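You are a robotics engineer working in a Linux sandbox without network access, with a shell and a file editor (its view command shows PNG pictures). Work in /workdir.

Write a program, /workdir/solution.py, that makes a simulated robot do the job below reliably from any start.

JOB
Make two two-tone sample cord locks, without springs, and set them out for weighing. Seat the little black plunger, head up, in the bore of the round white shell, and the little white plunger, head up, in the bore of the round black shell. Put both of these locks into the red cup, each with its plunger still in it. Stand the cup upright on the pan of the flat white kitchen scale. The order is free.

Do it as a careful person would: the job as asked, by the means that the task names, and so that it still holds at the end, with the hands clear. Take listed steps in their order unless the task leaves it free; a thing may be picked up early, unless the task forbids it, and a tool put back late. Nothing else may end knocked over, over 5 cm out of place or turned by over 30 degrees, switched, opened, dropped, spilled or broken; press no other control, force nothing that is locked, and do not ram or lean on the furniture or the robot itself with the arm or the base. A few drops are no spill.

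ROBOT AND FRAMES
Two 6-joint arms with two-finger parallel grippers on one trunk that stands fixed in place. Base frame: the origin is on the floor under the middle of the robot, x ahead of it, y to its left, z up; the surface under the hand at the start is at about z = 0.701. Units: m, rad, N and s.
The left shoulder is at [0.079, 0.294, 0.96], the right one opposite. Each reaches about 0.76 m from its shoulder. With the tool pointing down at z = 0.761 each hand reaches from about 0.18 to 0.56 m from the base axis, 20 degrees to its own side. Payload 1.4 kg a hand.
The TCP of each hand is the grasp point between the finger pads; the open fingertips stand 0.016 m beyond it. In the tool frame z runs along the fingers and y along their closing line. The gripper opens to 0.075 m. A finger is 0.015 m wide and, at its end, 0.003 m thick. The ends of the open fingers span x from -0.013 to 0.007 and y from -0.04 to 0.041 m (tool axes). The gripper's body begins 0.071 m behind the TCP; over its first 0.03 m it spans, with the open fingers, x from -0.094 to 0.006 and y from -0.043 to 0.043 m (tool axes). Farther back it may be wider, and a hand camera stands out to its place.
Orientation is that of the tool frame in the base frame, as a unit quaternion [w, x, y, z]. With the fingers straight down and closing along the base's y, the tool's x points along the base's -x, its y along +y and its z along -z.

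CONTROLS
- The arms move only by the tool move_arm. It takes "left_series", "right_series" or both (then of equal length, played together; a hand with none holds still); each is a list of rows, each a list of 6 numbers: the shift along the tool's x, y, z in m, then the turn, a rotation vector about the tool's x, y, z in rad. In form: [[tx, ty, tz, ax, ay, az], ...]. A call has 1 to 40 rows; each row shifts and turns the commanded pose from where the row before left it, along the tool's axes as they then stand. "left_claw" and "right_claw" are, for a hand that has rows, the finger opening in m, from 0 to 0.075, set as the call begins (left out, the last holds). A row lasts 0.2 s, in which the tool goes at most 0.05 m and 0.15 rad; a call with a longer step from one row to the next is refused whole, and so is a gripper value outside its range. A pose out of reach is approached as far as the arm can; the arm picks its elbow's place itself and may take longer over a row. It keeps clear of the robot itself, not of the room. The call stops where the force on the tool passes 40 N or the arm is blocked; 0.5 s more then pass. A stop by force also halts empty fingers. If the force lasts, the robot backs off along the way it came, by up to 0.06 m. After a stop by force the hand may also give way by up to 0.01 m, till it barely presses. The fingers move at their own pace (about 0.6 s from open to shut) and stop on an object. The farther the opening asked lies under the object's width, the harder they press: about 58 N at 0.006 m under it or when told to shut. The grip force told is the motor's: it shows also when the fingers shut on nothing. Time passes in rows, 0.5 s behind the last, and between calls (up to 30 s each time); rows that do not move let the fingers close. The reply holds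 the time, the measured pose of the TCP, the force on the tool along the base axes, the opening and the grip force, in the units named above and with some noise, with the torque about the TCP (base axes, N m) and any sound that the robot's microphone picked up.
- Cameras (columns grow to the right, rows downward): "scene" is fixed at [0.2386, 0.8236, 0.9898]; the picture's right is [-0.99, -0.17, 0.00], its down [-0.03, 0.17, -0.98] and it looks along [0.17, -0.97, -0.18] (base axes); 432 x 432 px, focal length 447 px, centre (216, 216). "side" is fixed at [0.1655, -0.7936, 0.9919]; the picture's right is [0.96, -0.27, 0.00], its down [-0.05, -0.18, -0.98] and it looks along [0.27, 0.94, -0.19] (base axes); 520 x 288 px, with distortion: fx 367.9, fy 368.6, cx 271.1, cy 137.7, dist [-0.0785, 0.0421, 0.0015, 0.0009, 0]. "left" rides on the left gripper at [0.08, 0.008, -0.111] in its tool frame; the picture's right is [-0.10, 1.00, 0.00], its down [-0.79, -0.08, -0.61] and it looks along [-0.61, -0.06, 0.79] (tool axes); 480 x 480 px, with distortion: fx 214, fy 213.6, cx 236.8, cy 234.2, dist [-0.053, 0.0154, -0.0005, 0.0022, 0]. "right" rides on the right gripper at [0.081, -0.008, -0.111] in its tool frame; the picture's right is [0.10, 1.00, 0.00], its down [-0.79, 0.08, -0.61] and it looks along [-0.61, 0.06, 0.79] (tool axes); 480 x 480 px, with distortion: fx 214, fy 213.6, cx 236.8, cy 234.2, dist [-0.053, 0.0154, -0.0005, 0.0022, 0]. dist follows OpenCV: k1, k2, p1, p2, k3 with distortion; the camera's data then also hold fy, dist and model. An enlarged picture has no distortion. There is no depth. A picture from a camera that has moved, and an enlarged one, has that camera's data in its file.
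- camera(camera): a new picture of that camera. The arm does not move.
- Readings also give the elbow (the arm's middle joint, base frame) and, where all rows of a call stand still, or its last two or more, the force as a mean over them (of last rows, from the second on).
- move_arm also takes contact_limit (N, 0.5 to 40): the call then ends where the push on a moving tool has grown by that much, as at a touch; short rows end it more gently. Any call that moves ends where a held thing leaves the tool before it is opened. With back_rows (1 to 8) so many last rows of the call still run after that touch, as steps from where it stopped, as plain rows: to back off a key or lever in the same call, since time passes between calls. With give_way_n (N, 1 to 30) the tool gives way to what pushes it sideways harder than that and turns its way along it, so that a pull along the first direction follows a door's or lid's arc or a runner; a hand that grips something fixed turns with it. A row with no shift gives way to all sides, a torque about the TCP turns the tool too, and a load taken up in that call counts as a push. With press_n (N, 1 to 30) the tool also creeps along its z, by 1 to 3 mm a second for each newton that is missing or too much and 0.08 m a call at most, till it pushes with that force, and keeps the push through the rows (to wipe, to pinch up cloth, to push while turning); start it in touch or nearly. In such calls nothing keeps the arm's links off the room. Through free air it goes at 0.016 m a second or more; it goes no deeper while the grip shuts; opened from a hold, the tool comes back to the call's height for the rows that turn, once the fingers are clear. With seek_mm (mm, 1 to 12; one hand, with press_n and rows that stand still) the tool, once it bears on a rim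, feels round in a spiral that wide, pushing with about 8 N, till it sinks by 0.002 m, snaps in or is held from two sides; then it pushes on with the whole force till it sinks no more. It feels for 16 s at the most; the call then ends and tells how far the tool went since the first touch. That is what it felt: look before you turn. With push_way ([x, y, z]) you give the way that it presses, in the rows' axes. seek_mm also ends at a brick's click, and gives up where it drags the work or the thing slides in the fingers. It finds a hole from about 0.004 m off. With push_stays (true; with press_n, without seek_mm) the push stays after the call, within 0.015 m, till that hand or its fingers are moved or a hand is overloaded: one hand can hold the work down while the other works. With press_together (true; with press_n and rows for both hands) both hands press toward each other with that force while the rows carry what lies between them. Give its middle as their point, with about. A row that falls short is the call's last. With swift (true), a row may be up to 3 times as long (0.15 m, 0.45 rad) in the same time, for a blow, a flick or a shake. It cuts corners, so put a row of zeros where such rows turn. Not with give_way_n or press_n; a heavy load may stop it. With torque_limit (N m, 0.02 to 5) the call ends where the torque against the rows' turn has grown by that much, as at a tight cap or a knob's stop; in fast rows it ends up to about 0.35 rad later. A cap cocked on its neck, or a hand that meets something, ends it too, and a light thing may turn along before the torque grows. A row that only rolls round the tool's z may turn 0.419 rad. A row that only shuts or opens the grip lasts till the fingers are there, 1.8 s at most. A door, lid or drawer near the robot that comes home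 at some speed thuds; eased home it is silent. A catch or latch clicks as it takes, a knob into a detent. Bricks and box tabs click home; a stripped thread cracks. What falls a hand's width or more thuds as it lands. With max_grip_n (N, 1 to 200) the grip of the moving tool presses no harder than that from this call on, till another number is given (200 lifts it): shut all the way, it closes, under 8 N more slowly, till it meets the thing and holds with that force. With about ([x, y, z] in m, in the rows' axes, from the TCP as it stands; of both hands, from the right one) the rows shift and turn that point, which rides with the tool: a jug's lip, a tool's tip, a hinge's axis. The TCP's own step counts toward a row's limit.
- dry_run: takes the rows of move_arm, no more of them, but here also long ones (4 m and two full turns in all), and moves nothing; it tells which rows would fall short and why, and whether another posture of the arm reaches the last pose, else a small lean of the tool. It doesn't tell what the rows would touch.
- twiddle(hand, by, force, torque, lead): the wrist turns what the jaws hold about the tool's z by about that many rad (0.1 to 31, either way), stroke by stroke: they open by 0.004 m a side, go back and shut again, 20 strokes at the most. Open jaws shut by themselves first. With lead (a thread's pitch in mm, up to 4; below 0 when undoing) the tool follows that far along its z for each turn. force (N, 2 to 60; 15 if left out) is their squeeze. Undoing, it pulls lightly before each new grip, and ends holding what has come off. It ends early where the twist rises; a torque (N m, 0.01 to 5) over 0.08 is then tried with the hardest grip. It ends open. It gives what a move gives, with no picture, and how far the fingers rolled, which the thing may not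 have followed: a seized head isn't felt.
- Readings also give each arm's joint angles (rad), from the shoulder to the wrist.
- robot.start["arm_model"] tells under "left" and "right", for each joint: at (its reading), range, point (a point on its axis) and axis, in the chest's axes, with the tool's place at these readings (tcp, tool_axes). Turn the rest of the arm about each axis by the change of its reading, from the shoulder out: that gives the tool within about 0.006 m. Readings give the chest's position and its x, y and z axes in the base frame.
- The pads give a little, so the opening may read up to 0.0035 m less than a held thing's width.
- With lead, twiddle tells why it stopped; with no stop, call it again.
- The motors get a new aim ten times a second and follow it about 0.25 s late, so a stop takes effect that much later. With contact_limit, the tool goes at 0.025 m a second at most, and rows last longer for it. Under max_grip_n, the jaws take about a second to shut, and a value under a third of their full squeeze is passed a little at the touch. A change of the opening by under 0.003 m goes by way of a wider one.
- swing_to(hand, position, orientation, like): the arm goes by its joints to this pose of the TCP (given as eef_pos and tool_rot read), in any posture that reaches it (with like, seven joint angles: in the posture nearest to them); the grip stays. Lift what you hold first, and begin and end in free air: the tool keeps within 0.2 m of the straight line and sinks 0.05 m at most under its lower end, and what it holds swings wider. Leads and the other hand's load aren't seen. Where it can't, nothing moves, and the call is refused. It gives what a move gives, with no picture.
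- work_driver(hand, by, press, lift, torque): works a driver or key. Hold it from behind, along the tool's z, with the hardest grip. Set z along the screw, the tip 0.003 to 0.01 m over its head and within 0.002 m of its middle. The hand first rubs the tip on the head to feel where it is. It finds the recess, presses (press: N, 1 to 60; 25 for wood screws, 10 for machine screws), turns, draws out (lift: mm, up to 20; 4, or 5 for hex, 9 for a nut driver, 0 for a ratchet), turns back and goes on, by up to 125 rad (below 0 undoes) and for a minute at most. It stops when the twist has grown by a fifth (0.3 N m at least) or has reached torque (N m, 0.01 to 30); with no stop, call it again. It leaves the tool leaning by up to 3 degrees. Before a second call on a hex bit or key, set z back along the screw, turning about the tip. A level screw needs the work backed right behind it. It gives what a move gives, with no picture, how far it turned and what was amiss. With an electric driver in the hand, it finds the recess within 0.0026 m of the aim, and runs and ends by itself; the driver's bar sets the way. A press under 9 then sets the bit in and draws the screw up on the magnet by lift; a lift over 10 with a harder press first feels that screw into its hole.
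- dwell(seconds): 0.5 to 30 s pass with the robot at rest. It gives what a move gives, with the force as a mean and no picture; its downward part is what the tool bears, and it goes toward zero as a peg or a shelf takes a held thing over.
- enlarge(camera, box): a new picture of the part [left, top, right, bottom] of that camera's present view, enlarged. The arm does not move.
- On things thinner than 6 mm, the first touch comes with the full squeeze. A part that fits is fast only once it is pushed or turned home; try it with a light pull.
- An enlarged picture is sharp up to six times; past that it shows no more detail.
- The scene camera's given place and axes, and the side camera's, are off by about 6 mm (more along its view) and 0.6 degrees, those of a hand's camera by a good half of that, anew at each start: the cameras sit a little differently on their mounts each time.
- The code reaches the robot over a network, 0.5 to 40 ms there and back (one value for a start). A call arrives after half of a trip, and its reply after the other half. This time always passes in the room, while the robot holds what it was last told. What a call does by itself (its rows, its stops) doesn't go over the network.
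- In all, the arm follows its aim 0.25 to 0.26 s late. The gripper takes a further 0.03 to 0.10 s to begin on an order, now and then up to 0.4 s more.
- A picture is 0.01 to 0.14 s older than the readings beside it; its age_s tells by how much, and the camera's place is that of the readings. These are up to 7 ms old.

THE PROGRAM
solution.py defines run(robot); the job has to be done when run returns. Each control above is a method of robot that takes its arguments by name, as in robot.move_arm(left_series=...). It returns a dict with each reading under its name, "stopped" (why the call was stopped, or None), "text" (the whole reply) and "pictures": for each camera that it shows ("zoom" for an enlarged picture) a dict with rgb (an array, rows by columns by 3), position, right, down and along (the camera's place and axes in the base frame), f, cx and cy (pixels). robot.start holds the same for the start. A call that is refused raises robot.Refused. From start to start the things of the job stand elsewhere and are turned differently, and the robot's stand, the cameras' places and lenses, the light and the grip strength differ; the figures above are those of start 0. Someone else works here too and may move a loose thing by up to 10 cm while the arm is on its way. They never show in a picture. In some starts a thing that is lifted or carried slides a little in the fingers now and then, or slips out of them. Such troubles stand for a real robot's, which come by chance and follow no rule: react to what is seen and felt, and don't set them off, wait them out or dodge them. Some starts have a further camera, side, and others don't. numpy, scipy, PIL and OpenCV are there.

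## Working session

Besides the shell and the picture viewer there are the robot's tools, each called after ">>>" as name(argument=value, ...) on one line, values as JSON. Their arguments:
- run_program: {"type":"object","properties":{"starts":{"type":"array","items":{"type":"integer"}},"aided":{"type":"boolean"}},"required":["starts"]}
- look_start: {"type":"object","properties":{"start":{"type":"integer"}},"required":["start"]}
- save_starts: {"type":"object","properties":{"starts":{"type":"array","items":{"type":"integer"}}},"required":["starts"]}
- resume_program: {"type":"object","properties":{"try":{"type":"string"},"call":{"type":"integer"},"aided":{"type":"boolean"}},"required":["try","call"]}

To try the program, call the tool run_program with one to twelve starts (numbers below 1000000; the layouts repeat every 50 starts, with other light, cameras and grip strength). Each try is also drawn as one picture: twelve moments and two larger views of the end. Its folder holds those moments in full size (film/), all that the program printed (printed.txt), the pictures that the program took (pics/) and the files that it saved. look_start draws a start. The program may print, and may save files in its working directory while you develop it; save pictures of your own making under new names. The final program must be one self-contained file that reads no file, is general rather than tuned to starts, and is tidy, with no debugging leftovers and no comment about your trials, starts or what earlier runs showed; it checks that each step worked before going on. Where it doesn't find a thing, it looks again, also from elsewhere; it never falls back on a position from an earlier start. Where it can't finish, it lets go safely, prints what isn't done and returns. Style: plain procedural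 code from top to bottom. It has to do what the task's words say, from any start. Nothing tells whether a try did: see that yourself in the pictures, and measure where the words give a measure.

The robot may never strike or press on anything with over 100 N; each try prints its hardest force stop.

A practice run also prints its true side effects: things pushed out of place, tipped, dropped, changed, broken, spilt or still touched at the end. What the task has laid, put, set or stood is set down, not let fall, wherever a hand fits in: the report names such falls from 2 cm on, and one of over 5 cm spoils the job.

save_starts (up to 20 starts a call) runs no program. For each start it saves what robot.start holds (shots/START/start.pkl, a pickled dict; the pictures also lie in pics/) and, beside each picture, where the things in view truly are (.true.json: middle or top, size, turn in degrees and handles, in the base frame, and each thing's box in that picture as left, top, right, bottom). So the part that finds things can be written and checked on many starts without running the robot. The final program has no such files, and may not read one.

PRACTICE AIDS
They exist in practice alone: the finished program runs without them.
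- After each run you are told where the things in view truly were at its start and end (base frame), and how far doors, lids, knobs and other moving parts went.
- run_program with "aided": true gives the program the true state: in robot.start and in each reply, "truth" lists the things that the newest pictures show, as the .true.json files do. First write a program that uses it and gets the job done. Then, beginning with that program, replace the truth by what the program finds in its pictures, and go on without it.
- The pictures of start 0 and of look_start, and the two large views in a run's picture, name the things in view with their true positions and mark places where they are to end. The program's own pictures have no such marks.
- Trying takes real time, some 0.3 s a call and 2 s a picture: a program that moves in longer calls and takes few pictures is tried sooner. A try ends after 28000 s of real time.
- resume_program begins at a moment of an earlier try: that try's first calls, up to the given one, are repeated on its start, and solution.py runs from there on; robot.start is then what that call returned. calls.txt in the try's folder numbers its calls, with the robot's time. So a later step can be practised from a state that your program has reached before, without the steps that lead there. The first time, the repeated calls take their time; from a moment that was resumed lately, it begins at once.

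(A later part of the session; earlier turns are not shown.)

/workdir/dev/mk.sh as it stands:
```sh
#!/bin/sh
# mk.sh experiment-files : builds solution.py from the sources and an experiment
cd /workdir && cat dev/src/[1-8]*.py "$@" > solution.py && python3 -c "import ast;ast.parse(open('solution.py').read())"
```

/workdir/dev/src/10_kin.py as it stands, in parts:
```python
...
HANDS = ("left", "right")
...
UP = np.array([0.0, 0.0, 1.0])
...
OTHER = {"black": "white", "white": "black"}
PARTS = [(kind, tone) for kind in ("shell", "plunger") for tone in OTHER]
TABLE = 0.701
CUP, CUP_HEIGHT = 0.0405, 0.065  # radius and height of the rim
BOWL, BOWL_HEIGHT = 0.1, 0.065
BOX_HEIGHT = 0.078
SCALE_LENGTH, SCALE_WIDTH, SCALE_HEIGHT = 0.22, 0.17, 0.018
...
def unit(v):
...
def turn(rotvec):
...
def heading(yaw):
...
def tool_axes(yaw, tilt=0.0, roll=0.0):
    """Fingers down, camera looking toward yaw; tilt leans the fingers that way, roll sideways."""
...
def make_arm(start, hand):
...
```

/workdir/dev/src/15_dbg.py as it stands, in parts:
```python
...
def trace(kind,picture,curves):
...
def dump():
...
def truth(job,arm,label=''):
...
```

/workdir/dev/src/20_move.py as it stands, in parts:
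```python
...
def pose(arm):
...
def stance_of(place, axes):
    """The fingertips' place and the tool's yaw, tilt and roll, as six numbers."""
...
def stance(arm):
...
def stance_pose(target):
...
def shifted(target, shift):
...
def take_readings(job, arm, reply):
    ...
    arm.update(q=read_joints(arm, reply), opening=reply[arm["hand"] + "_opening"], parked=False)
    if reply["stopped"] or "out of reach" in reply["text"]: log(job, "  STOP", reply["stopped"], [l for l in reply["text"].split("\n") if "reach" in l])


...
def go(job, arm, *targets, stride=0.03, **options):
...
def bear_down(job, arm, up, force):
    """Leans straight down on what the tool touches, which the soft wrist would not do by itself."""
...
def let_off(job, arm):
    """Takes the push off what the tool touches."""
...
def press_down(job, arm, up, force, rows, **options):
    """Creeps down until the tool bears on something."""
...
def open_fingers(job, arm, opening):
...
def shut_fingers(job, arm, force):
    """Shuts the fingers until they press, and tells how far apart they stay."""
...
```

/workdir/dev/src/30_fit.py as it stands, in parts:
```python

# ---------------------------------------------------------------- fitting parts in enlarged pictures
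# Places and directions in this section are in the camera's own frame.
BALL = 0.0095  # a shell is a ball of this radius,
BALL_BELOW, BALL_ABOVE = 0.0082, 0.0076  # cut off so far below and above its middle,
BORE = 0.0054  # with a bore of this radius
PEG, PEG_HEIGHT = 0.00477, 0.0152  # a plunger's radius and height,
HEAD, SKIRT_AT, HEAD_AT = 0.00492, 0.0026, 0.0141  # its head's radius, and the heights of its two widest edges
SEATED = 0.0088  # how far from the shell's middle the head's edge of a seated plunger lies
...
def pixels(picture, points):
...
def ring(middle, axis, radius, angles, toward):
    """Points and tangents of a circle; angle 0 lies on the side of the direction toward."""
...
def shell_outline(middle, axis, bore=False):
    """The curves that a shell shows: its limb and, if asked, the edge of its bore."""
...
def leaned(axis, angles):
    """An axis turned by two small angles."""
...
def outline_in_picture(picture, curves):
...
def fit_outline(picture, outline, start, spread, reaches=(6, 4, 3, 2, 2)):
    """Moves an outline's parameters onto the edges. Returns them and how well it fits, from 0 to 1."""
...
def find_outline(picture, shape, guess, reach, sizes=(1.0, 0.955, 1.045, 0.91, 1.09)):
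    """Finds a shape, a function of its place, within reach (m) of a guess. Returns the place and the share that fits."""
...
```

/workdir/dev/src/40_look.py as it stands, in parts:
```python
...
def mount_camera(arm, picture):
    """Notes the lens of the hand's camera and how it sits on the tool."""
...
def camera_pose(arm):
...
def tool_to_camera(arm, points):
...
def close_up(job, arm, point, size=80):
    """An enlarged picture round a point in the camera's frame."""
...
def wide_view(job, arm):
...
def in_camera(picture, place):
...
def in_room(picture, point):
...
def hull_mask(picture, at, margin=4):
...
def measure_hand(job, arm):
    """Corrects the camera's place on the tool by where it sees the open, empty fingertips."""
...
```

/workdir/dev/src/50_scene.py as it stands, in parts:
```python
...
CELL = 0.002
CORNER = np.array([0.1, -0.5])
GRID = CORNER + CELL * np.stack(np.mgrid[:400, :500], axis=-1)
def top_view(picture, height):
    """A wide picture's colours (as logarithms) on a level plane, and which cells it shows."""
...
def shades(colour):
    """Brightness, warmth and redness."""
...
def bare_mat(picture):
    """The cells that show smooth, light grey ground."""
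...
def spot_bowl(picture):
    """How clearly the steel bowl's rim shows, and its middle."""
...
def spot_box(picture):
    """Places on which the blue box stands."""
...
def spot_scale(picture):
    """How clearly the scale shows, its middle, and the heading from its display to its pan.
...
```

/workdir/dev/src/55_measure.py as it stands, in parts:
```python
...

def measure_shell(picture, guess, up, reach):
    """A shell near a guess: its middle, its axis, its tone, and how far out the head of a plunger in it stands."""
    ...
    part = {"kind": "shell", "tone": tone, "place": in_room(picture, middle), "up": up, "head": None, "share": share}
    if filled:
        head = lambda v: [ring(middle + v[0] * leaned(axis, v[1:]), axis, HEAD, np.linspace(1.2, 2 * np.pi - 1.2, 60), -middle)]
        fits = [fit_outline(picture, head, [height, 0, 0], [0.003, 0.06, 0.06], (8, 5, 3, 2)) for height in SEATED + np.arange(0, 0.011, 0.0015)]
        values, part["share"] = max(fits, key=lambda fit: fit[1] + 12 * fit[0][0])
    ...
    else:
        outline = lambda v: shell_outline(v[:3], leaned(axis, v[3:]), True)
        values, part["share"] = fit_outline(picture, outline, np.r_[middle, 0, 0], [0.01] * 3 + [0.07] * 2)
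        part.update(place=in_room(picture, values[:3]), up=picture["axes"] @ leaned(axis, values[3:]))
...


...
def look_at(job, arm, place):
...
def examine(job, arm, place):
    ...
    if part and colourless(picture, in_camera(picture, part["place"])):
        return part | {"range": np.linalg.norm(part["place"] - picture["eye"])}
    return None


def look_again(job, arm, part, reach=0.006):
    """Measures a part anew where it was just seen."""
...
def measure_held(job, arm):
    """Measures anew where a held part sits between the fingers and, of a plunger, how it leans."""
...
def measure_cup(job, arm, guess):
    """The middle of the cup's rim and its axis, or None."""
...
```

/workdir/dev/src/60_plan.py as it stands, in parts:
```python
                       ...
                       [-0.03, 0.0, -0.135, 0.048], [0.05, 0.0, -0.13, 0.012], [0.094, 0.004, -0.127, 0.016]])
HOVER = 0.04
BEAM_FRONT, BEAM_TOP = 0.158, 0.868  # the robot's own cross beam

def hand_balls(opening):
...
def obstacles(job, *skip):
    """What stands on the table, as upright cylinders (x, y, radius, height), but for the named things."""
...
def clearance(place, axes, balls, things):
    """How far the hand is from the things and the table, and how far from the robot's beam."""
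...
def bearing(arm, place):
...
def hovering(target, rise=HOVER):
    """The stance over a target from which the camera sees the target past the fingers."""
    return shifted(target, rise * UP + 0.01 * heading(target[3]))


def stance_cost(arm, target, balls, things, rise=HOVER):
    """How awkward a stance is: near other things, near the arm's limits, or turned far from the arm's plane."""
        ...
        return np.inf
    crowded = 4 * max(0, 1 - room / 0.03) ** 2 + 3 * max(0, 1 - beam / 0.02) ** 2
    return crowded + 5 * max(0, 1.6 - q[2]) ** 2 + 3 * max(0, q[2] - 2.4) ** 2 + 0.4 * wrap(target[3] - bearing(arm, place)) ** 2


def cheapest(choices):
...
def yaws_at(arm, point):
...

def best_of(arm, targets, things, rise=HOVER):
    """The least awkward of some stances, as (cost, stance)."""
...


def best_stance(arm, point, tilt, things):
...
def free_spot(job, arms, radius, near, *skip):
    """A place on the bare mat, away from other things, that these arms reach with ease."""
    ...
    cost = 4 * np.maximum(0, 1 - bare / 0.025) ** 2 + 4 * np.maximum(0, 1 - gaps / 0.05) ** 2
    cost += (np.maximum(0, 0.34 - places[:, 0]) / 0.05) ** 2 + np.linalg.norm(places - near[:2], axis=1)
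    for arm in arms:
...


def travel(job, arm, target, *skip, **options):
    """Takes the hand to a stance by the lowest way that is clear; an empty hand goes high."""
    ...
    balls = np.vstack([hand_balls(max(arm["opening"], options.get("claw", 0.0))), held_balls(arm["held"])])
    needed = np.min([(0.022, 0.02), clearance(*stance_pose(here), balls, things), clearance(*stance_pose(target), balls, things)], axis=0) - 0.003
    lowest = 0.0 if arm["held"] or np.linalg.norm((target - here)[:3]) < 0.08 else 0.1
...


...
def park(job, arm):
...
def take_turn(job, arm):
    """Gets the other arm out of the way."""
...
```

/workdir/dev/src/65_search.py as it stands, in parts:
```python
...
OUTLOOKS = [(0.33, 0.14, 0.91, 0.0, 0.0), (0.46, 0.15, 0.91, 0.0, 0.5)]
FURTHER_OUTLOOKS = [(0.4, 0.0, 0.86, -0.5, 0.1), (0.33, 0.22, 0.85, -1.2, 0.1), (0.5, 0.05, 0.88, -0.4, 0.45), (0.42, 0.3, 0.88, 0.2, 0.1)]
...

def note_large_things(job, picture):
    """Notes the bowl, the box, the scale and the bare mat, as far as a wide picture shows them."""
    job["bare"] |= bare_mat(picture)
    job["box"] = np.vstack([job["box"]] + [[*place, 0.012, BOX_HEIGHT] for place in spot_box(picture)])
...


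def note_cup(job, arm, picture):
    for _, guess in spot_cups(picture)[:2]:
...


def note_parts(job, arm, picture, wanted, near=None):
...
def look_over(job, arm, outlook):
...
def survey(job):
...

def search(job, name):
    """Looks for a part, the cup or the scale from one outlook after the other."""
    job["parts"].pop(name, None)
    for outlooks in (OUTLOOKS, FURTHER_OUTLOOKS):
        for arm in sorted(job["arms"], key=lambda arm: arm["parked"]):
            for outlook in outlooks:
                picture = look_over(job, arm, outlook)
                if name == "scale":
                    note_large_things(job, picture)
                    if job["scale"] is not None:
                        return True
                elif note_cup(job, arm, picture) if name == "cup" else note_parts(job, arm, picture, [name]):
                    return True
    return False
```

View /workdir/view/a.png

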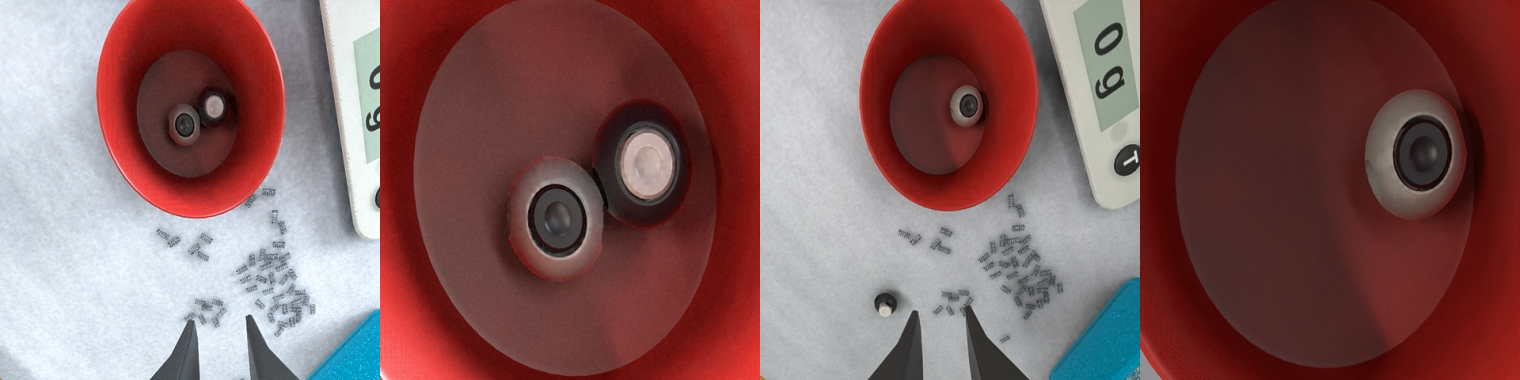

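```bash
cd /workdir; cp -r dev/src dev/src_v1; python3 - <<'E'
import re
# ---- measure
p='dev/src/55_measure.py';s=open(p).read()
old=s[s.index("    if filled:\n"):s.index("    else:\n        outline = lambda v: shell_outline")]
new='''    if filled:
        part["head"], part["share"] = measure_head(picture, middle, axis)
'''
s=s.replace(old,new)
s=s.replace('''def measure_shell(picture''','''def measure_head(picture, middle, axis):
    """How far from a shell's middle the head of the plunger in it stands, and how well that fits."""
    limb = outline_in_picture(picture, shell_outline(middle, axis))[0]
    on_limb = hull_mask(picture, limb, 3) & ~ndimage.binary_erosion(hull_mask(picture, limb, 0), iterations=3)
    inner = {**picture, "open": picture["open"] & ~on_limb}
    inner.pop("field", None)
    outline = lambda v: [ring(middle + v[0] * leaned(axis, v[1:]), axis, HEAD, np.linspace(1.2, 2 * np.pi - 1.2, 60), -middle),
                         ring(middle + BALL_ABOVE * leaned(axis, v[1:]), axis, BORE, np.linspace(-1.0, 1.0, 20), -middle)]
    fits = [fit_outline(inner, outline, [height, 0, 0], [0.003, 0.06, 0.06], (8, 5, 3, 2)) for height in SEATED + np.arange(0, 0.007, 0.0015)]
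    values, share = max(fits, key=lambda fit: fit[1])
    trace("lock %.1f %.2f" % (1000 * values[0], share), picture, shell_outline(middle, axis) + outline(values))
    return values[0], share


def measure_shell(picture''')
s=s.replace('''        return part | {"range": np.linalg.norm(part["place"] - picture["eye"])}''','''        return part | {"near": arm["hand"] if np.linalg.norm(part["place"] - picture["eye"]) < 0.28 else None}''')
s+='''

def shells_in_cup(picture, floor, up):
    """The tones of the shells that show on the cup's floor, and whether something else lies there."""
    cell = 0.0005
    offsets = cell * np.stack(np.mgrid[-70:71, -70:71], axis=-1)
    first = unit(np.cross(up, [1.0, 0.0, 0.0]))
    at = pixels(picture, in_camera(picture, floor + offsets @ [first, np.cross(up, first)])).astype(np.float32)
    red, green, _ = np.moveaxis(cv2.remap(cv2.blur(picture["rgb"], (3, 3)), at[..., 0], at[..., 1], cv2.INTER_LINEAR) + 3.0, -1, 0)
    distance = np.linalg.norm(offsets, axis=2)
    middle = distance < 0.024
    ground_red, ground_green = np.median(red[middle]), np.median(green[middle])
    masks = {"white": (green > 1.3 * ground_green) & (red < 1.5 * green),
             "black": (red < 0.4 * ground_red) | ((red < 0.8 * ground_red) & (red < 1.4 * green))}
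    rest = (masks["white"] | masks["black"]) & (distance < 0.028)
    band = np.float32((distance > 0.0058) & (distance < 0.008))[50:91, 50:91]
    tones = []
    for tone, mask in masks.items():
        score = cv2.filter2D(np.float32(mask), -1, band / band.sum()) * (distance < 0.027)
        spot = np.unravel_index(score.argmax(), score.shape)
        log(JOB[0], "  in cup", tone, float(score[spot]), offsets[spot] * 1000)
        if score[spot] > 0.55:
            tones.append(tone)
            rest &= np.linalg.norm(offsets - offsets[spot], axis=2) > 0.0125
    log(JOB[0], "  rest", rest.sum() * cell ** 2 * 1e6)
    return tones, rest.sum() * cell ** 2 > 6e-5
'''
open(p,'w').write(s)

# ---- plan
p='dev/src/60_plan.py';s=open(p).read()
s=s.replace("HOVER = 0.04\n","HOVER, HIGH = 0.04, 0.09  # heights from which the hand looks at a thing; the second clears all that stands on the table\n")
s=s.replace("rise * UP + 0.01 * heading(target[3])","rise * UP + (0.026 - 0.4 * rise) * heading(target[3])")
s=s.replace("3 * max(0, 1 - beam / 0.02) ** 2","4 * max(0, 1 - beam / 0.035) ** 2")
s=s.replace("def stance_cost(arm, target, balls, things, rise=HOVER):","def stance_cost(arm, target, balls, things, rise=HIGH):").replace("def best_of(arm, targets, things, rise=HOVER):","def best_of(arm, targets, things, rise=HIGH):")
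s=s.replace("np.min([(0.022, 0.02),","np.min([(0.028, 0.02),")
s=s.replace("np.maximum(0, 0.34 - places[:, 0])","np.maximum(0, 0.33 + 1.5 * radius - places[:, 0])")
open(p,'w').write(s)

# ---- search
p='dev/src/65_search.py';s=open(p).read()
old=s[s.index("def note_large_things"):s.index("def note_cup")]
new='''def note_obstacles(job, picture, near=False):
    """Notes the bowl, the box and the bare mat; what a near picture shows of them replaces what was known."""
    job["bare"] |= bare_mat(picture)
    box = [[*place, 0.012, BOX_HEIGHT] for place in spot_box(picture)]
    if near and box:
        cells = tuple(np.round((job["box"][:, :2] - CORNER) / CELL).astype(int).T)
        job["box"] = job["box"][~(top_view(picture, 0.0)[1] & top_view(picture, BOX_HEIGHT)[1])[cells]]
    job["box"] = np.vstack([job["box"]] + box)
    score, middle, _ = spot_bowl(picture)
    if score > 0.4:
        others = job["bowls"][np.linalg.norm(job["bowls"][:, :2] - middle, axis=1) > 0.07 * near]
        job["bowls"] = np.vstack([others, [*middle, BOWL + 0.003, BOWL_HEIGHT]])
    log(job, " bowl ", score, job["bowls"][:, :2].tolist(), len(job["box"]))


def note_scale(job, picture, least=0.25):
    score, middle, yaw = spot_scale(picture)
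    log(job, "  scale", score, middle, yaw)
    if score > least:
        job["scale"] = {"score": score, "middle": middle, "yaw": yaw}
    return score > least


'''
s=s.replace(old,new)
s=s.replace('''            note_large_things(job, picture)
            note_cup(job, arm, picture)
''','''            note_obstacles(job, picture)
            note_scale(job, picture, job["scale"]["score"] if job["scale"] else 0.25)
            note_cup(job, arm, picture)
''')
old=s[s.index("def search(job, name)"):]
new='''def search(job, name):
    """Looks for a part, the cup or the scale from one outlook after the other."""
    log(job, "SEARCH", name)
    for outlooks in (OUTLOOKS, FURTHER_OUTLOOKS):
        for arm in sorted(job["arms"], key=lambda arm: arm["parked"]):
            for outlook in outlooks:
                picture = look_over(job, arm, outlook)
                if name == "scale" and note_scale(job, picture) or name == "cup" and note_cup(job, arm, picture):
                    return True
                if name in PARTS and note_parts(job, arm, picture, [name]):
                    return True
    return False


def known(job, name):
    """Whether a thing's place is known, after a search if need be."""
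    return (name in job["parts"] if name in PARTS else job[name] is not None) or search(job, name)
'''
s=s.replace(old,new)
open(p,'w').write(s)

p='dev/src/20_move.py';s=open(p).read()
s=s.replace('''    if reply["stopped"] or "out of reach" in reply["text"]: log(job, "  STOP", reply["stopped"], [l for l in reply["text"].split("\\n") if "reach" in l])''','''    log_reply(job, reply)''')
open(p,'w').write(s)
p='dev/src/15_dbg.py';s=open(p).read()
s+='''JOB=[None]
def log_reply(job,reply):
    JOB[0]=job
    if reply["stopped"] or "out of reach" in reply["text"]: log(job, "  STOP", reply["stopped"], [l[-90:] for l in reply["text"].split("\\n") if "reach" in l])
    h=[l for l in reply['text'].split('\\n') if 'heard' in l]
    if h: log(job,'  '+h[0])
def rel(job,arm,yaw):
    if 'truth' not in job['robot'].start: return ''
    T=job['robot'].camera(camera=arm['hand'])['truth'];P=held_place(arm) if arm['held'] else stance(arm)[:3]
    f=lambda n:min((t for t in T if t['name']==n),key=lambda t:np.linalg.norm(t['centre']-P),default=dict(centre=[0,0,0],tilt=-1))
    a,b=f('cord lock plunger'),f('cord lock shell');d=1000*(np.array(a['centre'])-b['centre'])@tool_axes(yaw)
    return 'T[%.0f %.0f %.0f] t %d %d'%(*d,a['tilt'],b['tilt'])
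'''
open(p,'w').write(s)
E
cat > dev/src/70_parts.py <<'E'


# ---------------------------------------------------------------- handling the small parts

STANDS = {"plunger": PEG_HEIGHT / 2, "shell": BALL_BELOW}  # a part's middle over the ground
GRIP_AT = {"plunger": 0.002, "shell": -0.002}  # the fingertips over its middle
WIDTH = {"plunger": 2 * PEG, "shell": 2 * BALL}
OPENING, GRIP = 0.03, 15
TILTS = (-0.3, -0.1, 0.1, 0.3, 0.5, 0.7)
STEEP_TILTS = (-0.2, -0.1, 0.0, 0.1, 0.2, 0.3)  # with the fingers near plumb, the soft arm pushes straight down


def state(part):
    """Whether a part is bare or, of a shell with a plunger in it, whether that stands proud or is seated."""
    if part.get("head") is None:
        return "bare"
    return "seated" if part["head"] < SEATED + 0.0022 and part["share"] > 0.45 else "proud"


def grip_point(kind, place):
    return np.r_[place[:2], TABLE + STANDS[kind] + GRIP_AT[kind]]


def part_stance(job, arm, name, tilt):
    held = [arm["held"]["name"]] if arm["held"] else []
    return best_stance(arm, grip_point(name[0], job["parts"][name]["place"]), tilt, obstacles(job, name, *held))


def easiest(job, cost_of, tilts=TILTS):
    """The arm and the tilt for which something costs least, as (cost, arm, tilt)."""
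    return cheapest((cost_of(arm, tilt) + 0.2 * arm["parked"], arm, tilt) for arm in job["arms"] for tilt in tilts)


def held_place(arm):
    place, axes = pose(arm)
    return place + axes @ arm["held"]["middle"]


def carrying(arm, target, goal, up=UP):
    """The stance, turned like a target as nearly as may be, in which the held thing stands upright with its middle at a goal."""
    axes = tool_axes(*target[3:])
    axes = turn(np.cross(axes @ arm["held"]["axis"], up)) @ axes
    return stance_of(goal - axes @ arm["held"]["middle"], axes)


def still_held(job, arm):
    """Whether the hand still holds its part; if not, the part is taken to lie under it."""
    if arm["held"] is None:
        return False
    name = arm["held"]["name"]
    job["parts"][name]["place"] = np.r_[held_place(arm)[:2], TABLE + STANDS[name[0]]]
    if arm["opening"] < 0.6 * WIDTH[name[0]]:
        log(job, "LOST", name, arm["opening"], held_place(arm))
        truth(job, arm)
        job["parts"][name]["near"] = None
        arm["held"] = None
    return arm["held"] is not None


def lift(job, arm, height, **options):
    return go(job, arm, shifted(stance(arm), height * UP), stride=0.015, **options)


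def look_round(job, arm, picture):
    """Notes anew what a near picture shows of the things that are in the hand's way."""
    note_obstacles(job, picture, near=True)
    if job["cup"] is not None and np.linalg.norm((job["cup"]["place"] - picture["eye"])[:2]) < 0.25:
        note_cup(job, arm, picture)


def come_over(job, arm, name, tilt):
    """Brings the hand over a part and finds the part from there. Returns the stance for working at it, or None."""
    take_turn(job, arm)
    skip, claw = ([arm["held"]["name"]], {}) if arm["held"] else ([], {"claw": OPENING})
    rise = HOVER if job["parts"][name]["near"] == arm["hand"] else HIGH
    for _ in range(5):
        before = job["parts"][name]["place"]
        cost, target = part_stance(job, arm, name, tilt)
        log(job, "over", arm["hand"], name, rise, cost, target)
        if cost == np.inf or not travel(job, arm, hovering(target, rise), *skip, **claw) or skip and not still_held(job, arm):
            return None
        if not skip and not arm["measured"]:
            measure_hand(job, arm)
        if rise == HIGH or not look_again(job, arm, job["parts"][name], 0.012):
            picture = wide_view(job, arm)
            if not note_parts(job, arm, picture, [name], before):
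                if rise == HIGH:
                    del job["parts"][name]
                    return None
                rise = HIGH
                continue
            look_round(job, arm, picture)
        shift = (job["parts"][name]["place"] - before) * [1, 1, 0]
        if rise == HOVER and np.linalg.norm(shift) < 0.02:
            return shifted(target, shift)
        rise = HOVER
    return None


def steer(job, arm, part, target, height, slack):
    """Steers the open fingertips by sight to a height over a part's middle."""
    for step in range(9):
        goal = part["place"] + height * part["up"]
        miss = (goal - stance(arm)[:3]) @ tool_axes(target[3])
        log(job, "  miss", miss * 1000, part["up"] * 57, part["share"])
        if np.all(np.abs(miss) < np.array(slack) * (1 + 0.12 * step)):
            return True
        far = np.linalg.norm(miss) > 0.02
        if not (go(job, arm, np.r_[goal + 0.008 * far * UP, target[3:]], stride=0.015) and look_again(job, arm, part, 0.008)):
            break
    return False


def grip(job, arm, width):
    """Shuts the fingers on something of this width; on anything else they open again."""
    opening = shut_fingers(job, arm, GRIP)
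    log(job, "  grip", opening * 1000)
    if -0.0035 < opening - width < 0.001:
        return True
    open_fingers(job, arm, OPENING)
    return False


def pick_up(job, arm, name, tilt):
    """Picks a part up, if it still is as it was thought to be."""
    expected = state(job["parts"][name])
    target = come_over(job, arm, name, tilt)
    if target is None or not arm["measured"] or state(job["parts"][name]) != expected:
        return False
    part = dict(job["parts"][name])
    if not (steer(job, arm, part, target, GRIP_AT[name[0]], (0.0016, 0.002, 0.0011)) and grip(job, arm, WIDTH[name[0]])):
        lift(job, arm, HOVER)
        return False
    place, axes = pose(arm)
    arm["held"] = {"name": name, "middle": (part["place"] - place) @ axes * [1, 0, 1], "axis": part["up"] @ axes}
    if name[0] == "plunger":
        arm["held"]["axis"] = unit(arm["held"]["axis"] * [1, 0, 1])
    lift(job, arm, 0.025)
    truth(job, arm, "lifted")
    return still_held(job, arm) and measure_held(job, arm)


def touch_down(job, arm):
    """Lowers the held thing until it bears on the ground."""
    for _ in range(4):
        before = stance(arm)[2]
        press_down(job, arm, UP, 2, 6)
        log(job, "  sank", 1000 * (before - stance(arm)[2]), held_place(arm) * 1000)
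        if before - stance(arm)[2] < 0.006:
            break


def set_down(job, arm, spot):
    """Stands the held part on the mat."""
    name = arm["held"]["name"]
    tilt = np.arctan2(-arm["held"]["axis"][0], -arm["held"]["axis"][2])
    _, target = best_stance(arm, grip_point(name[0], spot), tilt, obstacles(job, name))
    target = carrying(arm, target, spot + STANDS[name[0]] * UP)
    log(job, "set down", name, target)
    travel(job, arm, shifted(target, 0.025 * UP), name)
    if still_held(job, arm):
        lift(job, arm, -0.01)
        touch_down(job, arm)
        truth(job, arm, "down")
        job["parts"][name]["near"] = arm["hand"]
        still_held(job, arm)
    open_fingers(job, arm, OPENING)
    lift(job, arm, HOVER)
    truth(job, arm, "set")


def free_hands(job):
    """Stands what a hand still holds on a free spot."""
    for arm in job["arms"]:
        if still_held(job, arm):
            set_down(job, arm, free_spot(job, [arm], BALL, held_place(arm), arm["held"]["name"]))


def shift_part(job, name):
    """Stands a part where both arms reach it with ease."""
    spot = free_spot(job, job["arms"], BALL, job["parts"][name]["place"], name)
    there = lambda arm, tilt: best_stance(arm, grip_point(name[0], spot), tilt, obstacles(job, name))[0]
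    cost, arm, tilt = easiest(job, lambda arm, tilt: part_stance(job, arm, name, tilt)[0] + there(arm, tilt) + 2 * tilt ** 2)
    log(job, "SHIFT", name, spot, cost, arm["hand"], tilt)
    job["patience"] += 2
    if pick_up(job, arm, name, tilt):
        set_down(job, arm, spot)


def follow_shell(job, arm, shell, reach):
    """Measures the place of a shell that the held plunger partly hides."""
    picture = look_at(job, arm, shell["place"])
    axis = shell["up"] @ picture["axes"]
    middle, share = find_outline(picture, lambda place: shell_outline(place, axis, True), in_camera(picture, shell["place"]), reach, (1.0,))
    trace("follow %.2f" % share, picture, shell_outline(middle, axis, True))
    if share > 0.5:
        shell["place"] = in_room(picture, middle)
    return share > 0.5


def enter_bore(job, arm, shell, target):
    """Steers the held plunger over a shell's bore and wiggles it in."""
    over = lambda gap: shell["place"] + (BALL_ABOVE + gap + PEG_HEIGHT / 2) * shell["up"]
    at = lambda gap: carrying(arm, target, over(gap), shell["up"])
    miss = lambda: (held_place(arm) - over(0.0)) @ turn(np.cross(UP, shell["up"])) @ tool_axes(target[3])
    go(job, arm, at(0.014), stride=0.015)
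    if not (still_held(job, arm) and measure_held(job, arm) and look_again(job, arm, shell) and state(shell) == "bare"):
        return False
    for step in range(8):
        go(job, arm, *[at(0.011)] * (step > 0), at(0.002), stride=0.005)
        if not (still_held(job, arm) and follow_shell(job, arm, shell, 0.006)):
            return False
        log(job, "  bore miss", miss() * 1000)
        if np.linalg.norm(miss()[:2]) < 0.0011 + 0.0001 * step:
            break
    else:
        return False
    log(job, "  OVER", step, (miss() * 1000).round(1), rel(job, arm, target[3]))
    for _ in range(3):
        start, end = stance(arm), shifted(stance(arm), over(-0.0115) - held_place(arm))
        wiggle = [0.0015 * min(1, max(0, step - 2) / 3) * heading(target[3] + step * np.pi / 2) for step in range(1, 10)] + [np.zeros(3)]
        go(job, arm, *[shifted(start + (end - start) * (step + 1) / 10, aside) for step, aside in enumerate(wiggle)], free=False)
        seen = still_held(job, arm) and follow_shell(job, arm, shell, 0.008)
        log(job, "  IN", seen, arm["held"] and (miss() * 1000).round(1), rel(job, arm, target[3]))
        let_off(job, arm)
        if not seen or np.linalg.norm(miss()[:2]) > 0.0045:
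            break
        if miss()[2] > 0.006 and np.linalg.norm(miss()[:2]) < 0.003:
            return True
    return False


def inspect(job, arm, name, target):
    """Looks at a lock from behind, where it shows how far its plunger stands out."""
    lock = job["parts"][name]
    lift(job, arm, 0.012)
    for back in (0.03, 0.015, 0.0):
        view = np.r_[lock["place"] + 0.028 * UP - back * heading(target[3]), target[3:]]
        if min(clearance(*stance_pose(view), hand_balls(OPENING), obstacles(job, name))) > 0.008:
            break
    go(job, arm, view, claw=OPENING)
    if not (look_again(job, arm, lock, 0.012) or note_parts(job, arm, wide_view(job, arm), [name], lock["place"])):
        lock["near"] = None
    log(job, "  HEAD", state(job["parts"][name]), job["parts"][name]["head"], job["parts"][name]["share"], rel(job, arm, target[3]))


def seat_plunger(job, tone):
    """Puts the plunger of the other tone into the shell of this one."""
    shell, plunger = ("shell", tone), ("plunger", OTHER[tone])
    costs = lambda arm, tilt: [part_stance(job, arm, name, tilt)[0] for name in (shell, plunger)]
    cost, arm, tilt = easiest(job, lambda arm, tilt: np.dot(costs(arm, tilt), [1.0, 0.5]) + 12 * tilt ** 2, STEEP_TILTS)
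    log(job, "SEAT", tone, cost, arm["hand"], tilt)
    if cost > job["patience"]:
        middle = free_spot(job, job["arms"], BALL, job["parts"][shell]["place"], shell)
        return shift_part(job, max((shell, plunger), key=lambda name: np.linalg.norm((job["parts"][name]["place"] - middle)[:2])))
    if job["parts"][shell]["near"] != arm["hand"]:
        if come_over(job, arm, shell, tilt) is None or state(job["parts"][shell]) != "bare":
            return
    if not pick_up(job, arm, plunger, tilt):
        return
    for _ in range(4):
        target = come_over(job, arm, shell, tilt)
        if target is None:
            return
        if enter_bore(job, arm, job["parts"][shell], target):
            open_fingers(job, arm, OPENING)
            del job["parts"][plunger]
            return inspect(job, arm, shell, target)
        lift(job, arm, 0.025)
        if not still_held(job, arm):
            return


def push_home(job, name):
    """Pushes a plunger that stands proud down in its shell with the shut fingertips."""
    cost, arm, tilt = easiest(job, lambda arm, tilt: part_stance(job, arm, name, tilt)[0] + 12 * tilt ** 2, STEEP_TILTS)
    log(job, "PUSH", name, cost, arm["hand"], tilt)
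    if cost > job["patience"] + 2:
        return shift_part(job, name)
    target = come_over(job, arm, name, tilt)
    if target is None or state(job["parts"][name]) == "bare":
        return
    lock = job["parts"][name]
    if steer(job, arm, lock, target, 0.025, (0.002, 0.0015, 0.003)):
        at = lambda height: np.r_[lock["place"] + height * lock["up"], target[3:]]
        go(job, arm, at(0.025), at(0.017), stride=0.003, claw=0.003)
        go(job, arm, at(0.012), stride=0.002, free=False)
        bear_down(job, arm, lock["up"], 10)
        log(job, "  pushed", (1000 * (stance(arm)[:3] - lock["place"]) @ tool_axes(target[3])).round(1), rel(job, arm, target[3]))
        let_off(job, arm)
    inspect(job, arm, name, target)
E
cat > dev/src/75_cup.py <<'E'


# ---------------------------------------------------------------- filling and moving the cup

CUP_FLOOR = 0.002
CUP_SPOTS = ((0.012, 0.55), (-0.011, 0.27))  # how far beyond the cup's middle each lock goes, and the tilt that fits there
CUP_REACH = 0.046  # how deep under the rim the fingers can take a lock's middle
PINCH_DEPTH, PINCH_ROLL = 0.017, 0.16


def filling_stance(job, arm, name):
    """The stance in which a lock stands in the cup, across from the lock that is already there."""
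    others = [spot for tone, spot in job["filled"].items() if tone != name[1]]
    ahead, tilt = CUP_SPOTS[len(others)]
    floor = np.r_[job["cup"]["place"][:2], TABLE + CUP_HEIGHT - CUP_REACH + GRIP_AT["shell"]]
    yaws = [yaw for yaw in yaws_at(arm, floor) if all(np.linalg.norm(ahead * heading(yaw) - spot) > 0.0215 for spot in others)]
    targets = [np.r_[floor + ahead * heading(yaw), yaw, tilt, 0.0] for yaw in yaws]
    return best_of(arm, targets, obstacles(job, "cup", name)) if targets else (np.inf, None)


def find_cup(job, arm):
    """Finds the cup from near by, and tells how far it is from where it was thought to be."""
    before = job["cup"]["place"]
    cup = measure_cup(job, arm, before)
    if cup is not None and cup["share"] > 0.6:
        job["cup"] = cup
    elif not note_cup(job, arm, wide_view(job, arm)):
        log(job, "NO CUP")
        job["cup"] = None
        return np.inf
    log(job, "  cup", job["cup"]["place"] * 1000, job["cup"]["up"] * 57, job["cup"]["share"])
    return np.linalg.norm((job["cup"]["place"] - before)[:2])


def put_in_cup(job, tone):
    """Lowers a lock into the cup as far as the fingers fit, and lets it go there."""
    name = ("shell", tone)
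    ahead, tilt = CUP_SPOTS[len(job["filled"])]
    cost, arm, tilt = easiest(job, lambda arm, tilt: 0.5 * part_stance(job, arm, name, tilt)[0] + filling_stance(job, arm, name)[0], [tilt])
    log(job, "FILL", tone, cost, arm["hand"], tilt)
    if cost > job["patience"] + 1:
        if min(filling_stance(job, arm, name)[0] for arm in job["arms"]) < job["patience"]:
            return shift_part(job, name)
        job["patience"] += 2
        return move_cup(job, free_spot(job, job["arms"], CUP, job["cup"]["place"], "cup"))
    if not pick_up(job, arm, name, tilt):
        return
    for _ in range(3):
        _, target = filling_stance(job, arm, name)
        if target is None or not travel(job, arm, shifted(target, (CUP_REACH + 0.03) * UP), name) or not still_held(job, arm):
            return
        moved = find_cup(job, arm)
        if moved == np.inf:
            return
        if moved < 0.02:
            break
    spot = ahead * heading(target[3])
    at = lambda depth: carrying(arm, target, job["cup"]["place"] + spot - depth * job["cup"]["up"], job["cup"]["up"])
    go(job, arm, at(-0.018), at(0.012), stride=0.015)
    if not still_held(job, arm) or find_cup(job, arm) > 0.01:
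        return lift(job, arm, HOVER)
    go(job, arm, at(0.022), at(CUP_REACH), stride=0.008)
    log(job, "  depth", (1000 * (job["cup"]["place"] + spot - held_place(arm)) @ tool_axes(target[3])).round(1))
    truth(job, arm, "low")
    open_fingers(job, arm, WIDTH["shell"] + 0.005)
    lift(job, arm, CUP_HEIGHT + 0.015)
    truth(job, arm, "out")
    job["filled"][tone] = spot
    del job["parts"][name]


def peering_stance(job, arm, point):
    """A stance from which the hand's camera looks steeply down on a point."""
    choices = []
    for slant in (0.0, 0.1, 0.2, 0.3):
        for spin in np.arange(-1.8, 1.81, 0.3):
            axes = tool_axes(bearing(arm, point), slant) @ turn([0, 0, spin])
            target = stance_of(point - axes @ (arm["eye"] + [0, 0, 0.24]), axes)
            choices.append((stance_cost(arm, target, hand_balls(OPENING), obstacles(job), 0.0) + 20 * slant ** 2, target))
    return cheapest(choices)


def look_into_cup(job):
    """Notes which locks are in the cup, if a camera can get over it."""
    floor = lambda: job["cup"]["place"] - (CUP_HEIGHT - CUP_FLOOR - BALL_BELOW) * job["cup"]["up"]
    for _ in range(3):
        cost, arm, _ = easiest(job, lambda arm, _: peering_stance(job, arm, floor())[0], [None])
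        if cost == np.inf:
            return
        take_turn(job, arm)
        log(job, "PEER", cost, arm["hand"])
        travel(job, arm, peering_stance(job, arm, floor())[1], claw=OPENING)
        moved = find_cup(job, arm)
        if moved == np.inf:
            return
        if moved < 0.035:
            picture = close_up(job, arm, (floor() - camera_pose(arm)[0]) @ camera_pose(arm)[1], 110)
            trace("peer", picture, shell_outline(in_camera(picture, floor()), UP))
            truth(job, arm, "peer")
            tones, job["loose"] = shells_in_cup(picture, floor(), job["cup"]["up"])
            job["filled"] = {tone: job["filled"].get(tone, np.full(3, np.inf)) for tone in tones}
            return


def pan_middle(job):
    return job["scale"]["middle"] + 0.018 * heading(job["scale"]["yaw"])


def ground_under(job, place):
    """The height of the scale's top if a place is over the scale, else that of the table."""
    inside = job["scale"] and np.all(np.abs((place - job["scale"]["middle"]) @ turn([0, 0, job["scale"]["yaw"]]))[:2] < [SCALE_LENGTH / 2, SCALE_WIDTH / 2])
    return TABLE + SCALE_HEIGHT * bool(inside)


def pinch_stance(place, yaw, tilt, side):
    """The stance in which the fingers hold the side wall of a cup whose rim's middle is at a place."""
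    wall = side * (CUP - PINCH_DEPTH * np.tan(PINCH_ROLL) - 0.001) * heading(yaw + np.pi / 2)
    return np.r_[place + wall + 0.008 * np.sin(tilt) * heading(yaw) - PINCH_DEPTH * UP, yaw, tilt, -side * PINCH_ROLL]


def plan_cup_move(job, spot, arms):
    """The arm and the two stances for taking the cup to a spot, as (cost, arm, first, second)."""
    things = [obstacles(job, "cup"), obstacles(job, "cup", "scale")]
    rims = [np.r_[place[:2], ground_under(job, place) + CUP_HEIGHT] for place in (job["cup"]["place"], spot)]
    choices = []
    for arm in arms:
        for tilt in (0.3, 0.5, 0.65, 0.75, 0.85, 0.92):
            for side in (-1, 1):
                ends = [best_of(arm, [pinch_stance(rim, yaw, tilt, side) for yaw in yaws_at(arm, rim)[4:-4]], near, HOVER) for rim, near in zip(rims, things)]
                choices.append((ends[0][0] + ends[1][0] + 2 * tilt ** 2, arm, ends[0][1], ends[1][1]))
    return cheapest(choices)


def holds_cup(job, arm):
    """Whether the hand's camera sees red where the wall of the held cup should be."""
    picture, held = wide_view(job, arm), arm["held"]
    rings = [ring(held["middle"] - depth * held["axis"], held["axis"], CUP - 0.16 * depth, np.linspace(-0.5, 0.5, 9), arm["eye"] - held["middle"])[0]
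             for depth in (0.012, 0.018, 0.024)]
    across, down = np.clip(np.round(pixels(picture, tool_to_camera(arm, np.vstack(rings)))).astype(int), 0, 479).T
    red = (shades(np.log(picture["rgb"][down, across] + 4.0))[2] > 0.4).mean()
    trace("holds %.2f" % red, picture, [(tool_to_camera(arm, points), points) for points in rings])
    log(job, "  holds", float(red))
    job["cup"]["place"] = held_place(arm)
    return red > 0.6


def pinch_cup(job, arm, target):
    """Takes the cup by its side wall."""
    pinch = lambda: pinch_stance(job["cup"]["place"], *target[3:5], -np.sign(target[5]))
    if not travel(job, arm, hovering(target, HIGH), claw=OPENING) or find_cup(job, arm) > 0.035:
        return False
    if not go(job, arm, shifted(pinch(), 0.06 * UP)) or find_cup(job, arm) > 0.012:
        return False
    go(job, arm, shifted(pinch(), 0.035 * UP), pinch(), stride=0.012)
    log(job, "  pinch miss", (1000 * (pinch() - stance(arm))[:3] @ tool_axes(target[3])).round(1))
    middle = job["cup"]["place"] + tool_axes(target[3])[:, 1] * ((stance(arm) - pinch())[:3] @ tool_axes(target[3])[:, 1])
    shut_fingers(job, arm, GRIP)
    log(job, "  pinched", arm["opening"] * 1000)
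    place, axes = pose(arm)
    arm["held"] = {"name": "cup", "middle": (middle - place) @ axes, "axis": job["cup"]["up"] @ axes}
    truth(job, arm, "pinched")
    return True


def move_cup(job, spot, arms=None):
    """Stands the cup on a spot, and looks at it there."""
    cost, arm, first, second = plan_cup_move(job, spot, arms or job["arms"])
    log(job, "MOVE CUP", spot, cost, arm["hand"], first, second)
    if cost == np.inf:
        return
    take_turn(job, arm)
    if not pinch_cup(job, arm, first):
        return
    rim = np.r_[spot[:2], ground_under(job, spot) + CUP_HEIGHT]
    lift(job, arm, 0.028 + max(0.0, ground_under(job, spot) - ground_under(job, job["cup"]["place"])))
    truth(job, arm, "cup lifted")
    if holds_cup(job, arm):
        travel(job, arm, carrying(arm, second, rim + 0.028 * UP), "cup")
        truth(job, arm, "cup over")
    if holds_cup(job, arm):
        lift(job, arm, -0.01)
        touch_down(job, arm)
        truth(job, arm, "cup down")
        job["cup"]["place"] = held_place(arm)
    open_fingers(job, arm, OPENING)
    here = stance(arm)
    go(job, arm, shifted(here, 0.035 * UP - 0.012 * heading(here[3])), shifted(here, HIGH * UP - 0.04 * heading(here[3])), stride=0.015)
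    truth(job, arm, "cup set")
    find_cup(job, arm)


def cup_to_scale(job):
    """Finds the scale from near by and stands the cup on its pan. Tells whether the cup is seen to stand there."""
    def spot(arm):
        away = (pan_middle(job) - arm["points"][0]) * [1, 1, 0]
        return pan_middle(job) - unit(away) * np.clip(np.linalg.norm(away) - 0.6, 0.0, 0.015)

    cost, arm, _, second = cheapest(plan_cup_move(job, spot(arm), [arm]) for arm in job["arms"])
    log(job, "SCALE", cost, arm["hand"], second)
    if cost == np.inf:
        move_cup(job, free_spot(job, job["arms"], CUP, job["cup"]["place"], "cup"))
        return False
    take_turn(job, arm)
    travel(job, arm, shifted(second, HIGH * UP - 0.04 * heading(second[3])), claw=0.075)
    picture = wide_view(job, arm)
    note_obstacles(job, picture, near=True)
    if not note_scale(job, picture):
        job["scale"] = None
        return False
    move_cup(job, spot(arm), [arm])
    if job["cup"] is None:
        return False
    open_fingers(job, arm, 0.075)
    note_scale(job, wide_view(job, arm))
    off = (job["cup"]["place"] - CUP_HEIGHT * job["cup"]["up"] - pan_middle(job)) @ turn([0, 0, job["scale"]["yaw"]])
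    log(job, "  OFF", (off * 1000).round(), job["cup"]["up"] * 57)
    return np.abs(off[:2]).max() < 0.04 and job["cup"]["up"][2] > 0.97
E
cat > dev/src/80_run.py <<'E'


# ---------------------------------------------------------------- the job

def start_job(robot):
    job = {"robot": robot, "reply": robot.start, "arms": [make_arm(robot.start, hand) for hand in HANDS],
           "parts": {}, "cup": None, "scale": None,
           "bowls": np.zeros((0, 4)), "box": np.zeros((0, 4)), "bare": np.zeros(GRID.shape[:2], bool),
           "filled": {},  # the locks in the cup, by their shells' tones, and where in it they stand
           "loose": False, "weighed": False,
           "patience": 0}  # how awkward a stance may be before things are shifted to make it easier
    for arm in job["arms"]:
        mount_camera(arm, robot.start["pictures"][arm["hand"]])
    return job


def make_lock(job, tone):
    """Takes the lock with the shell of this tone, step by step, from wherever it has got to into the cup."""
    shell, plunger = ("shell", tone), ("plunger", OTHER[tone])
    job["patience"] = 1.5
    for _ in range(16):
        free_hands(job)
        if tone in job["filled"] or not known(job, shell):
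            return
        if state(job["parts"][shell]) == "bare":
            if not known(job, plunger):
                return
            seat_plunger(job, tone)
            continue
        job["parts"].pop(plunger, None)
        if state(job["parts"][shell]) == "proud":
            push_home(job, shell)
        elif known(job, "cup"):
            put_in_cup(job, tone)
        else:
            return


def do_job(job):
    survey(job)
    for _ in range(2):
        for tone in OTHER:
            make_lock(job, tone)
        free_hands(job)
        if known(job, "cup"):
            look_into_cup(job)
        if len(job["filled"]) == 2:
            break
    for _ in range(5):
        if not job["weighed"] and known(job, "cup") and known(job, "scale"):
            job["weighed"] = cup_to_scale(job)


def run(robot):
    job = start_job(robot)
    try:
        do_job(job)
    except robot.Refused as refusal:
        print("The robot refused a move:", refusal)
    finally: dump()  # DBG
    for arm in job["arms"]:
        if arm["held"]:
            touch_down(job, arm)
            open_fingers(job, arm, OPENING)
        park(job, arm)
    for tone in OTHER:
        if tone not in job["filled"]:
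            print(f"Not done: the lock with the {tone} shell is not in the cup.")
    if job["loose"]:
        print("Not done: a plunger seems to lie loose in the cup.")
    if not job["weighed"]:
        print("Not done: the cup is not seen to stand on the scale's pan.")
E
: > dev/none.py; dev/mk.sh dev/none.py
cat > dev/t21.py <<'E'
exec(open('/workdir/dev/lib.py').read())
log=lambda *a:None
L=pickle.load(open('dev/layouts.pkl','rb'))
class R: pass
t0=time.time()
for s in range(0,50):
    r=R();r.start=pickle.load(open(f'shots/{s}/start.pkl','rb'));job=start_job(r)
    T=L[s];g=lambda n:[np.array(t.get('centre',t.get('top'))) for t in T if t['name']==n]
    try: pan=g('kitchen scale pan')[0];cup=g('red cup for rejects')[0]
    except IndexError: print(s,'missing');continue
    job['cup']={'place':np.r_[cup[:2],TABLE+CUP_HEIGHT],'up':UP};job['scale']={'middle':pan-[0.018,0,0],'yaw':0.}
    if s not in(27,31): job['bowls']=np.array([[pan[0]-.146,pan[1]+.198,BOWL+.003,BOWL_HEIGHT]])
    f=[];nm=('shell','black')
    for k in range(2):
        c,tg,a=cheapest((*filling_stance(job,a,('shell',['black','white'][k])),a) for a in job['arms']);f.append(c)
        if c<np.inf: job['filled']['black']=CUP_SPOTS[0][0]*heading(tg[3])
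    def spot(arm):
        away = (pan_middle(job) - arm["points"][0]) * [1, 1, 0]
        return pan_middle(job) - unit(away) * np.clip(np.linalg.norm(away) - 0.6, 0.0, 0.015)
    c,a,t1,t2=cheapest(plan_cup_move(job, spot(arm), [arm]) for arm in job["arms"]) if s%3==0 or s==31 else (0,{'hand':''},[0]*6,[0]*6)
    print(s,cup[:2],pan[:2],'fill %.1f %.1f'%tuple(f),*(['move %.1f'%c,a['hand'],np.round(t1[3:],1),np.round(t2[3],1)] if c else []))
print(time.time()-t0)
E
python3 dev/t21.py
```

```text
0 [0.46 0.14] [0.66 0.11] fill 0.0 0.0 move 1.5 left [-0.5  0.8  0.2] -0.6
1 [0.51 0.09] [0.71 0.06] fill 0.0 0.4
2 [0.51 0.14] [0.71 0.11] fill 0.0 0.1
3 [0.51 0.19] [0.71 0.16] fill 0.0 0.0 move 2.2 left [-0.4  0.9  0.2] -0.5
4 [0.47 0.2 ] [0.66 0.16] fill 0.2 0.1
5 [0.43 0.15] [0.66 0.11] fill 0.0 0.0
6 [0.52 0.09] [0.71 0.06] fill 0.0 0.4 move 3.4 left [-0.6  0.9  0.2] -0.5
7 [0.46 0.14] [0.66 0.11] fill 0.0 0.0
8 [0.46 0.19] [0.66 0.16] fill 0.0 0.0
9 [0.33 0.12] [0.66 0.06] fill 0.0 0.3 move 1.9 left [-1.1  0.8 -0.2] 0.1
10 [0.51 0.2 ] [0.71 0.16] fill 0.0 0.0
11 [0.47 0.2 ] [0.66 0.16] fill 0.2 0.1
12 [0.51 0.09] [0.71 0.06] fill 0.0 0.4 move 3.4 left [ 0.5  0.9 -0.2] 0.1
13 [0.46 0.19] [0.66 0.16] fill 0.0 0.0
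14 [0.46 0.14] [0.66 0.11] fill 0.0 0.0
15 [0.51 0.09] [0.71 0.06] fill 0.0 0.4 move 3.4 left [ 0.5  0.9 -0.2] 0.1
16 [0.46 0.19] [0.66 0.16] fill 0.0 0.0
17 [0.46 0.14] [0.66 0.11] fill 0.0 0.0
18 [0.44 0.1 ] [0.66 0.06] fill 0.0 0.0 move 1.9 left [-0.6  0.8  0.2] -0.5
19 [0.51 0.14] [0.71 0.11] fill 0.0 0.1
20 [0.46 0.09] [0.66 0.06] fill 0.0 0.0
21 [0.5 0.1] [0.71 0.06] fill 0.0 0.2 move 3.4 left [ 0.5  0.9 -0.2] 0.1
22 [0.41 0.09] [0.61 0.06] fill 0.1 0.0
23 [0.47 0.15] [0.66 0.11] fill 0.3 0.3
24 [0.46 0.19] [0.66 0.16] fill 0.0 0.0 move 1.3 left [-0.4  0.8  0.2] -0.7
25 [0.47 0.09] [0.66 0.06] fill 0.1 0.0
26 [0.46 0.14] [0.66 0.11] fill 0.0 0.0
27 [ 0.64 -0.06] [ 0.61 -0.26] fill inf inf move 1.7 right [-0.1  0.8  0.2] 0.1
28 [0.46 0.09] [0.66 0.06] fill 0.0 0.0
29 [0.46 0.14] [0.66 0.11] fill 0.0 0.0
30 [0.51 0.14] [0.71 0.11] fill 0.0 0.1 move 2.7 left [-0.5  0.9  0.2] -0.4
31 [ 0.59 -0.11] [ 0.56 -0.31] fill 0.8 4.7 move 0.9 right [ 0.9  0.5 -0.2] 0.1
32 [0.46 0.14] [0.66 0.11] fill 0.0 0.0
33 [0.46 0.14] [0.66 0.11] fill 0.0 0.0 move 1.5 left [-0.5  0.8  0.2] -0.6
34 [0.46 0.14] [0.66 0.11] fill 0.0 0.0
35 [0.51 0.14] [0.71 0.11] fill 0.0 0.1
36 [0.46 0.14] [0.66 0.11] fill 0.0 0.0 move 1.5 left [-0.5  0.8  0.2] -0.6
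37 [0.46 0.14] [0.66 0.11] fill 0.1 0.0
38 [0.46 0.19] [0.66 0.16] fill 0.0 0.0
39 [0.46 0.14] [0.66 0.11] fill 0.0 0.0 move 1.5 left [-0.5  0.8  0.2] -0.6
40 [0.51 0.14] [0.71 0.11] fill 0.0 0.1
41 [0.41 0.09] [0.61 0.06] fill 0.0 0.0
42 [0.36 0.1 ] [0.61 0.06] fill 0.0 0.0 move 1.3 left [-0.7  0.6  0.2] -0.9
43 [0.51 0.13] [0.71 0.11] fill 0.0 0.1
44 [0.33 0.13] [0.66 0.16] fill 0.0 0.6
45 [0.46 0.14] [0.66 0.11] fill 0.0 0.0 move 1.5 left [-0.5  0.8  0.2] -0.6
46 [0.49 0.15] [0.71 0.11] fill 0.0 0.0
47 [0.51 0.19] [0.71 0.16] fill 0.0 0.0
48 [0.46 0.14] [0.66 0.11] fill 0.0 0.0 move 1.5 left [-0.5  0.8  0.2] -0.6
49 [0.34 0.21] [0.66 0.11] fill 0.2 0.0
169.77055549621582
```

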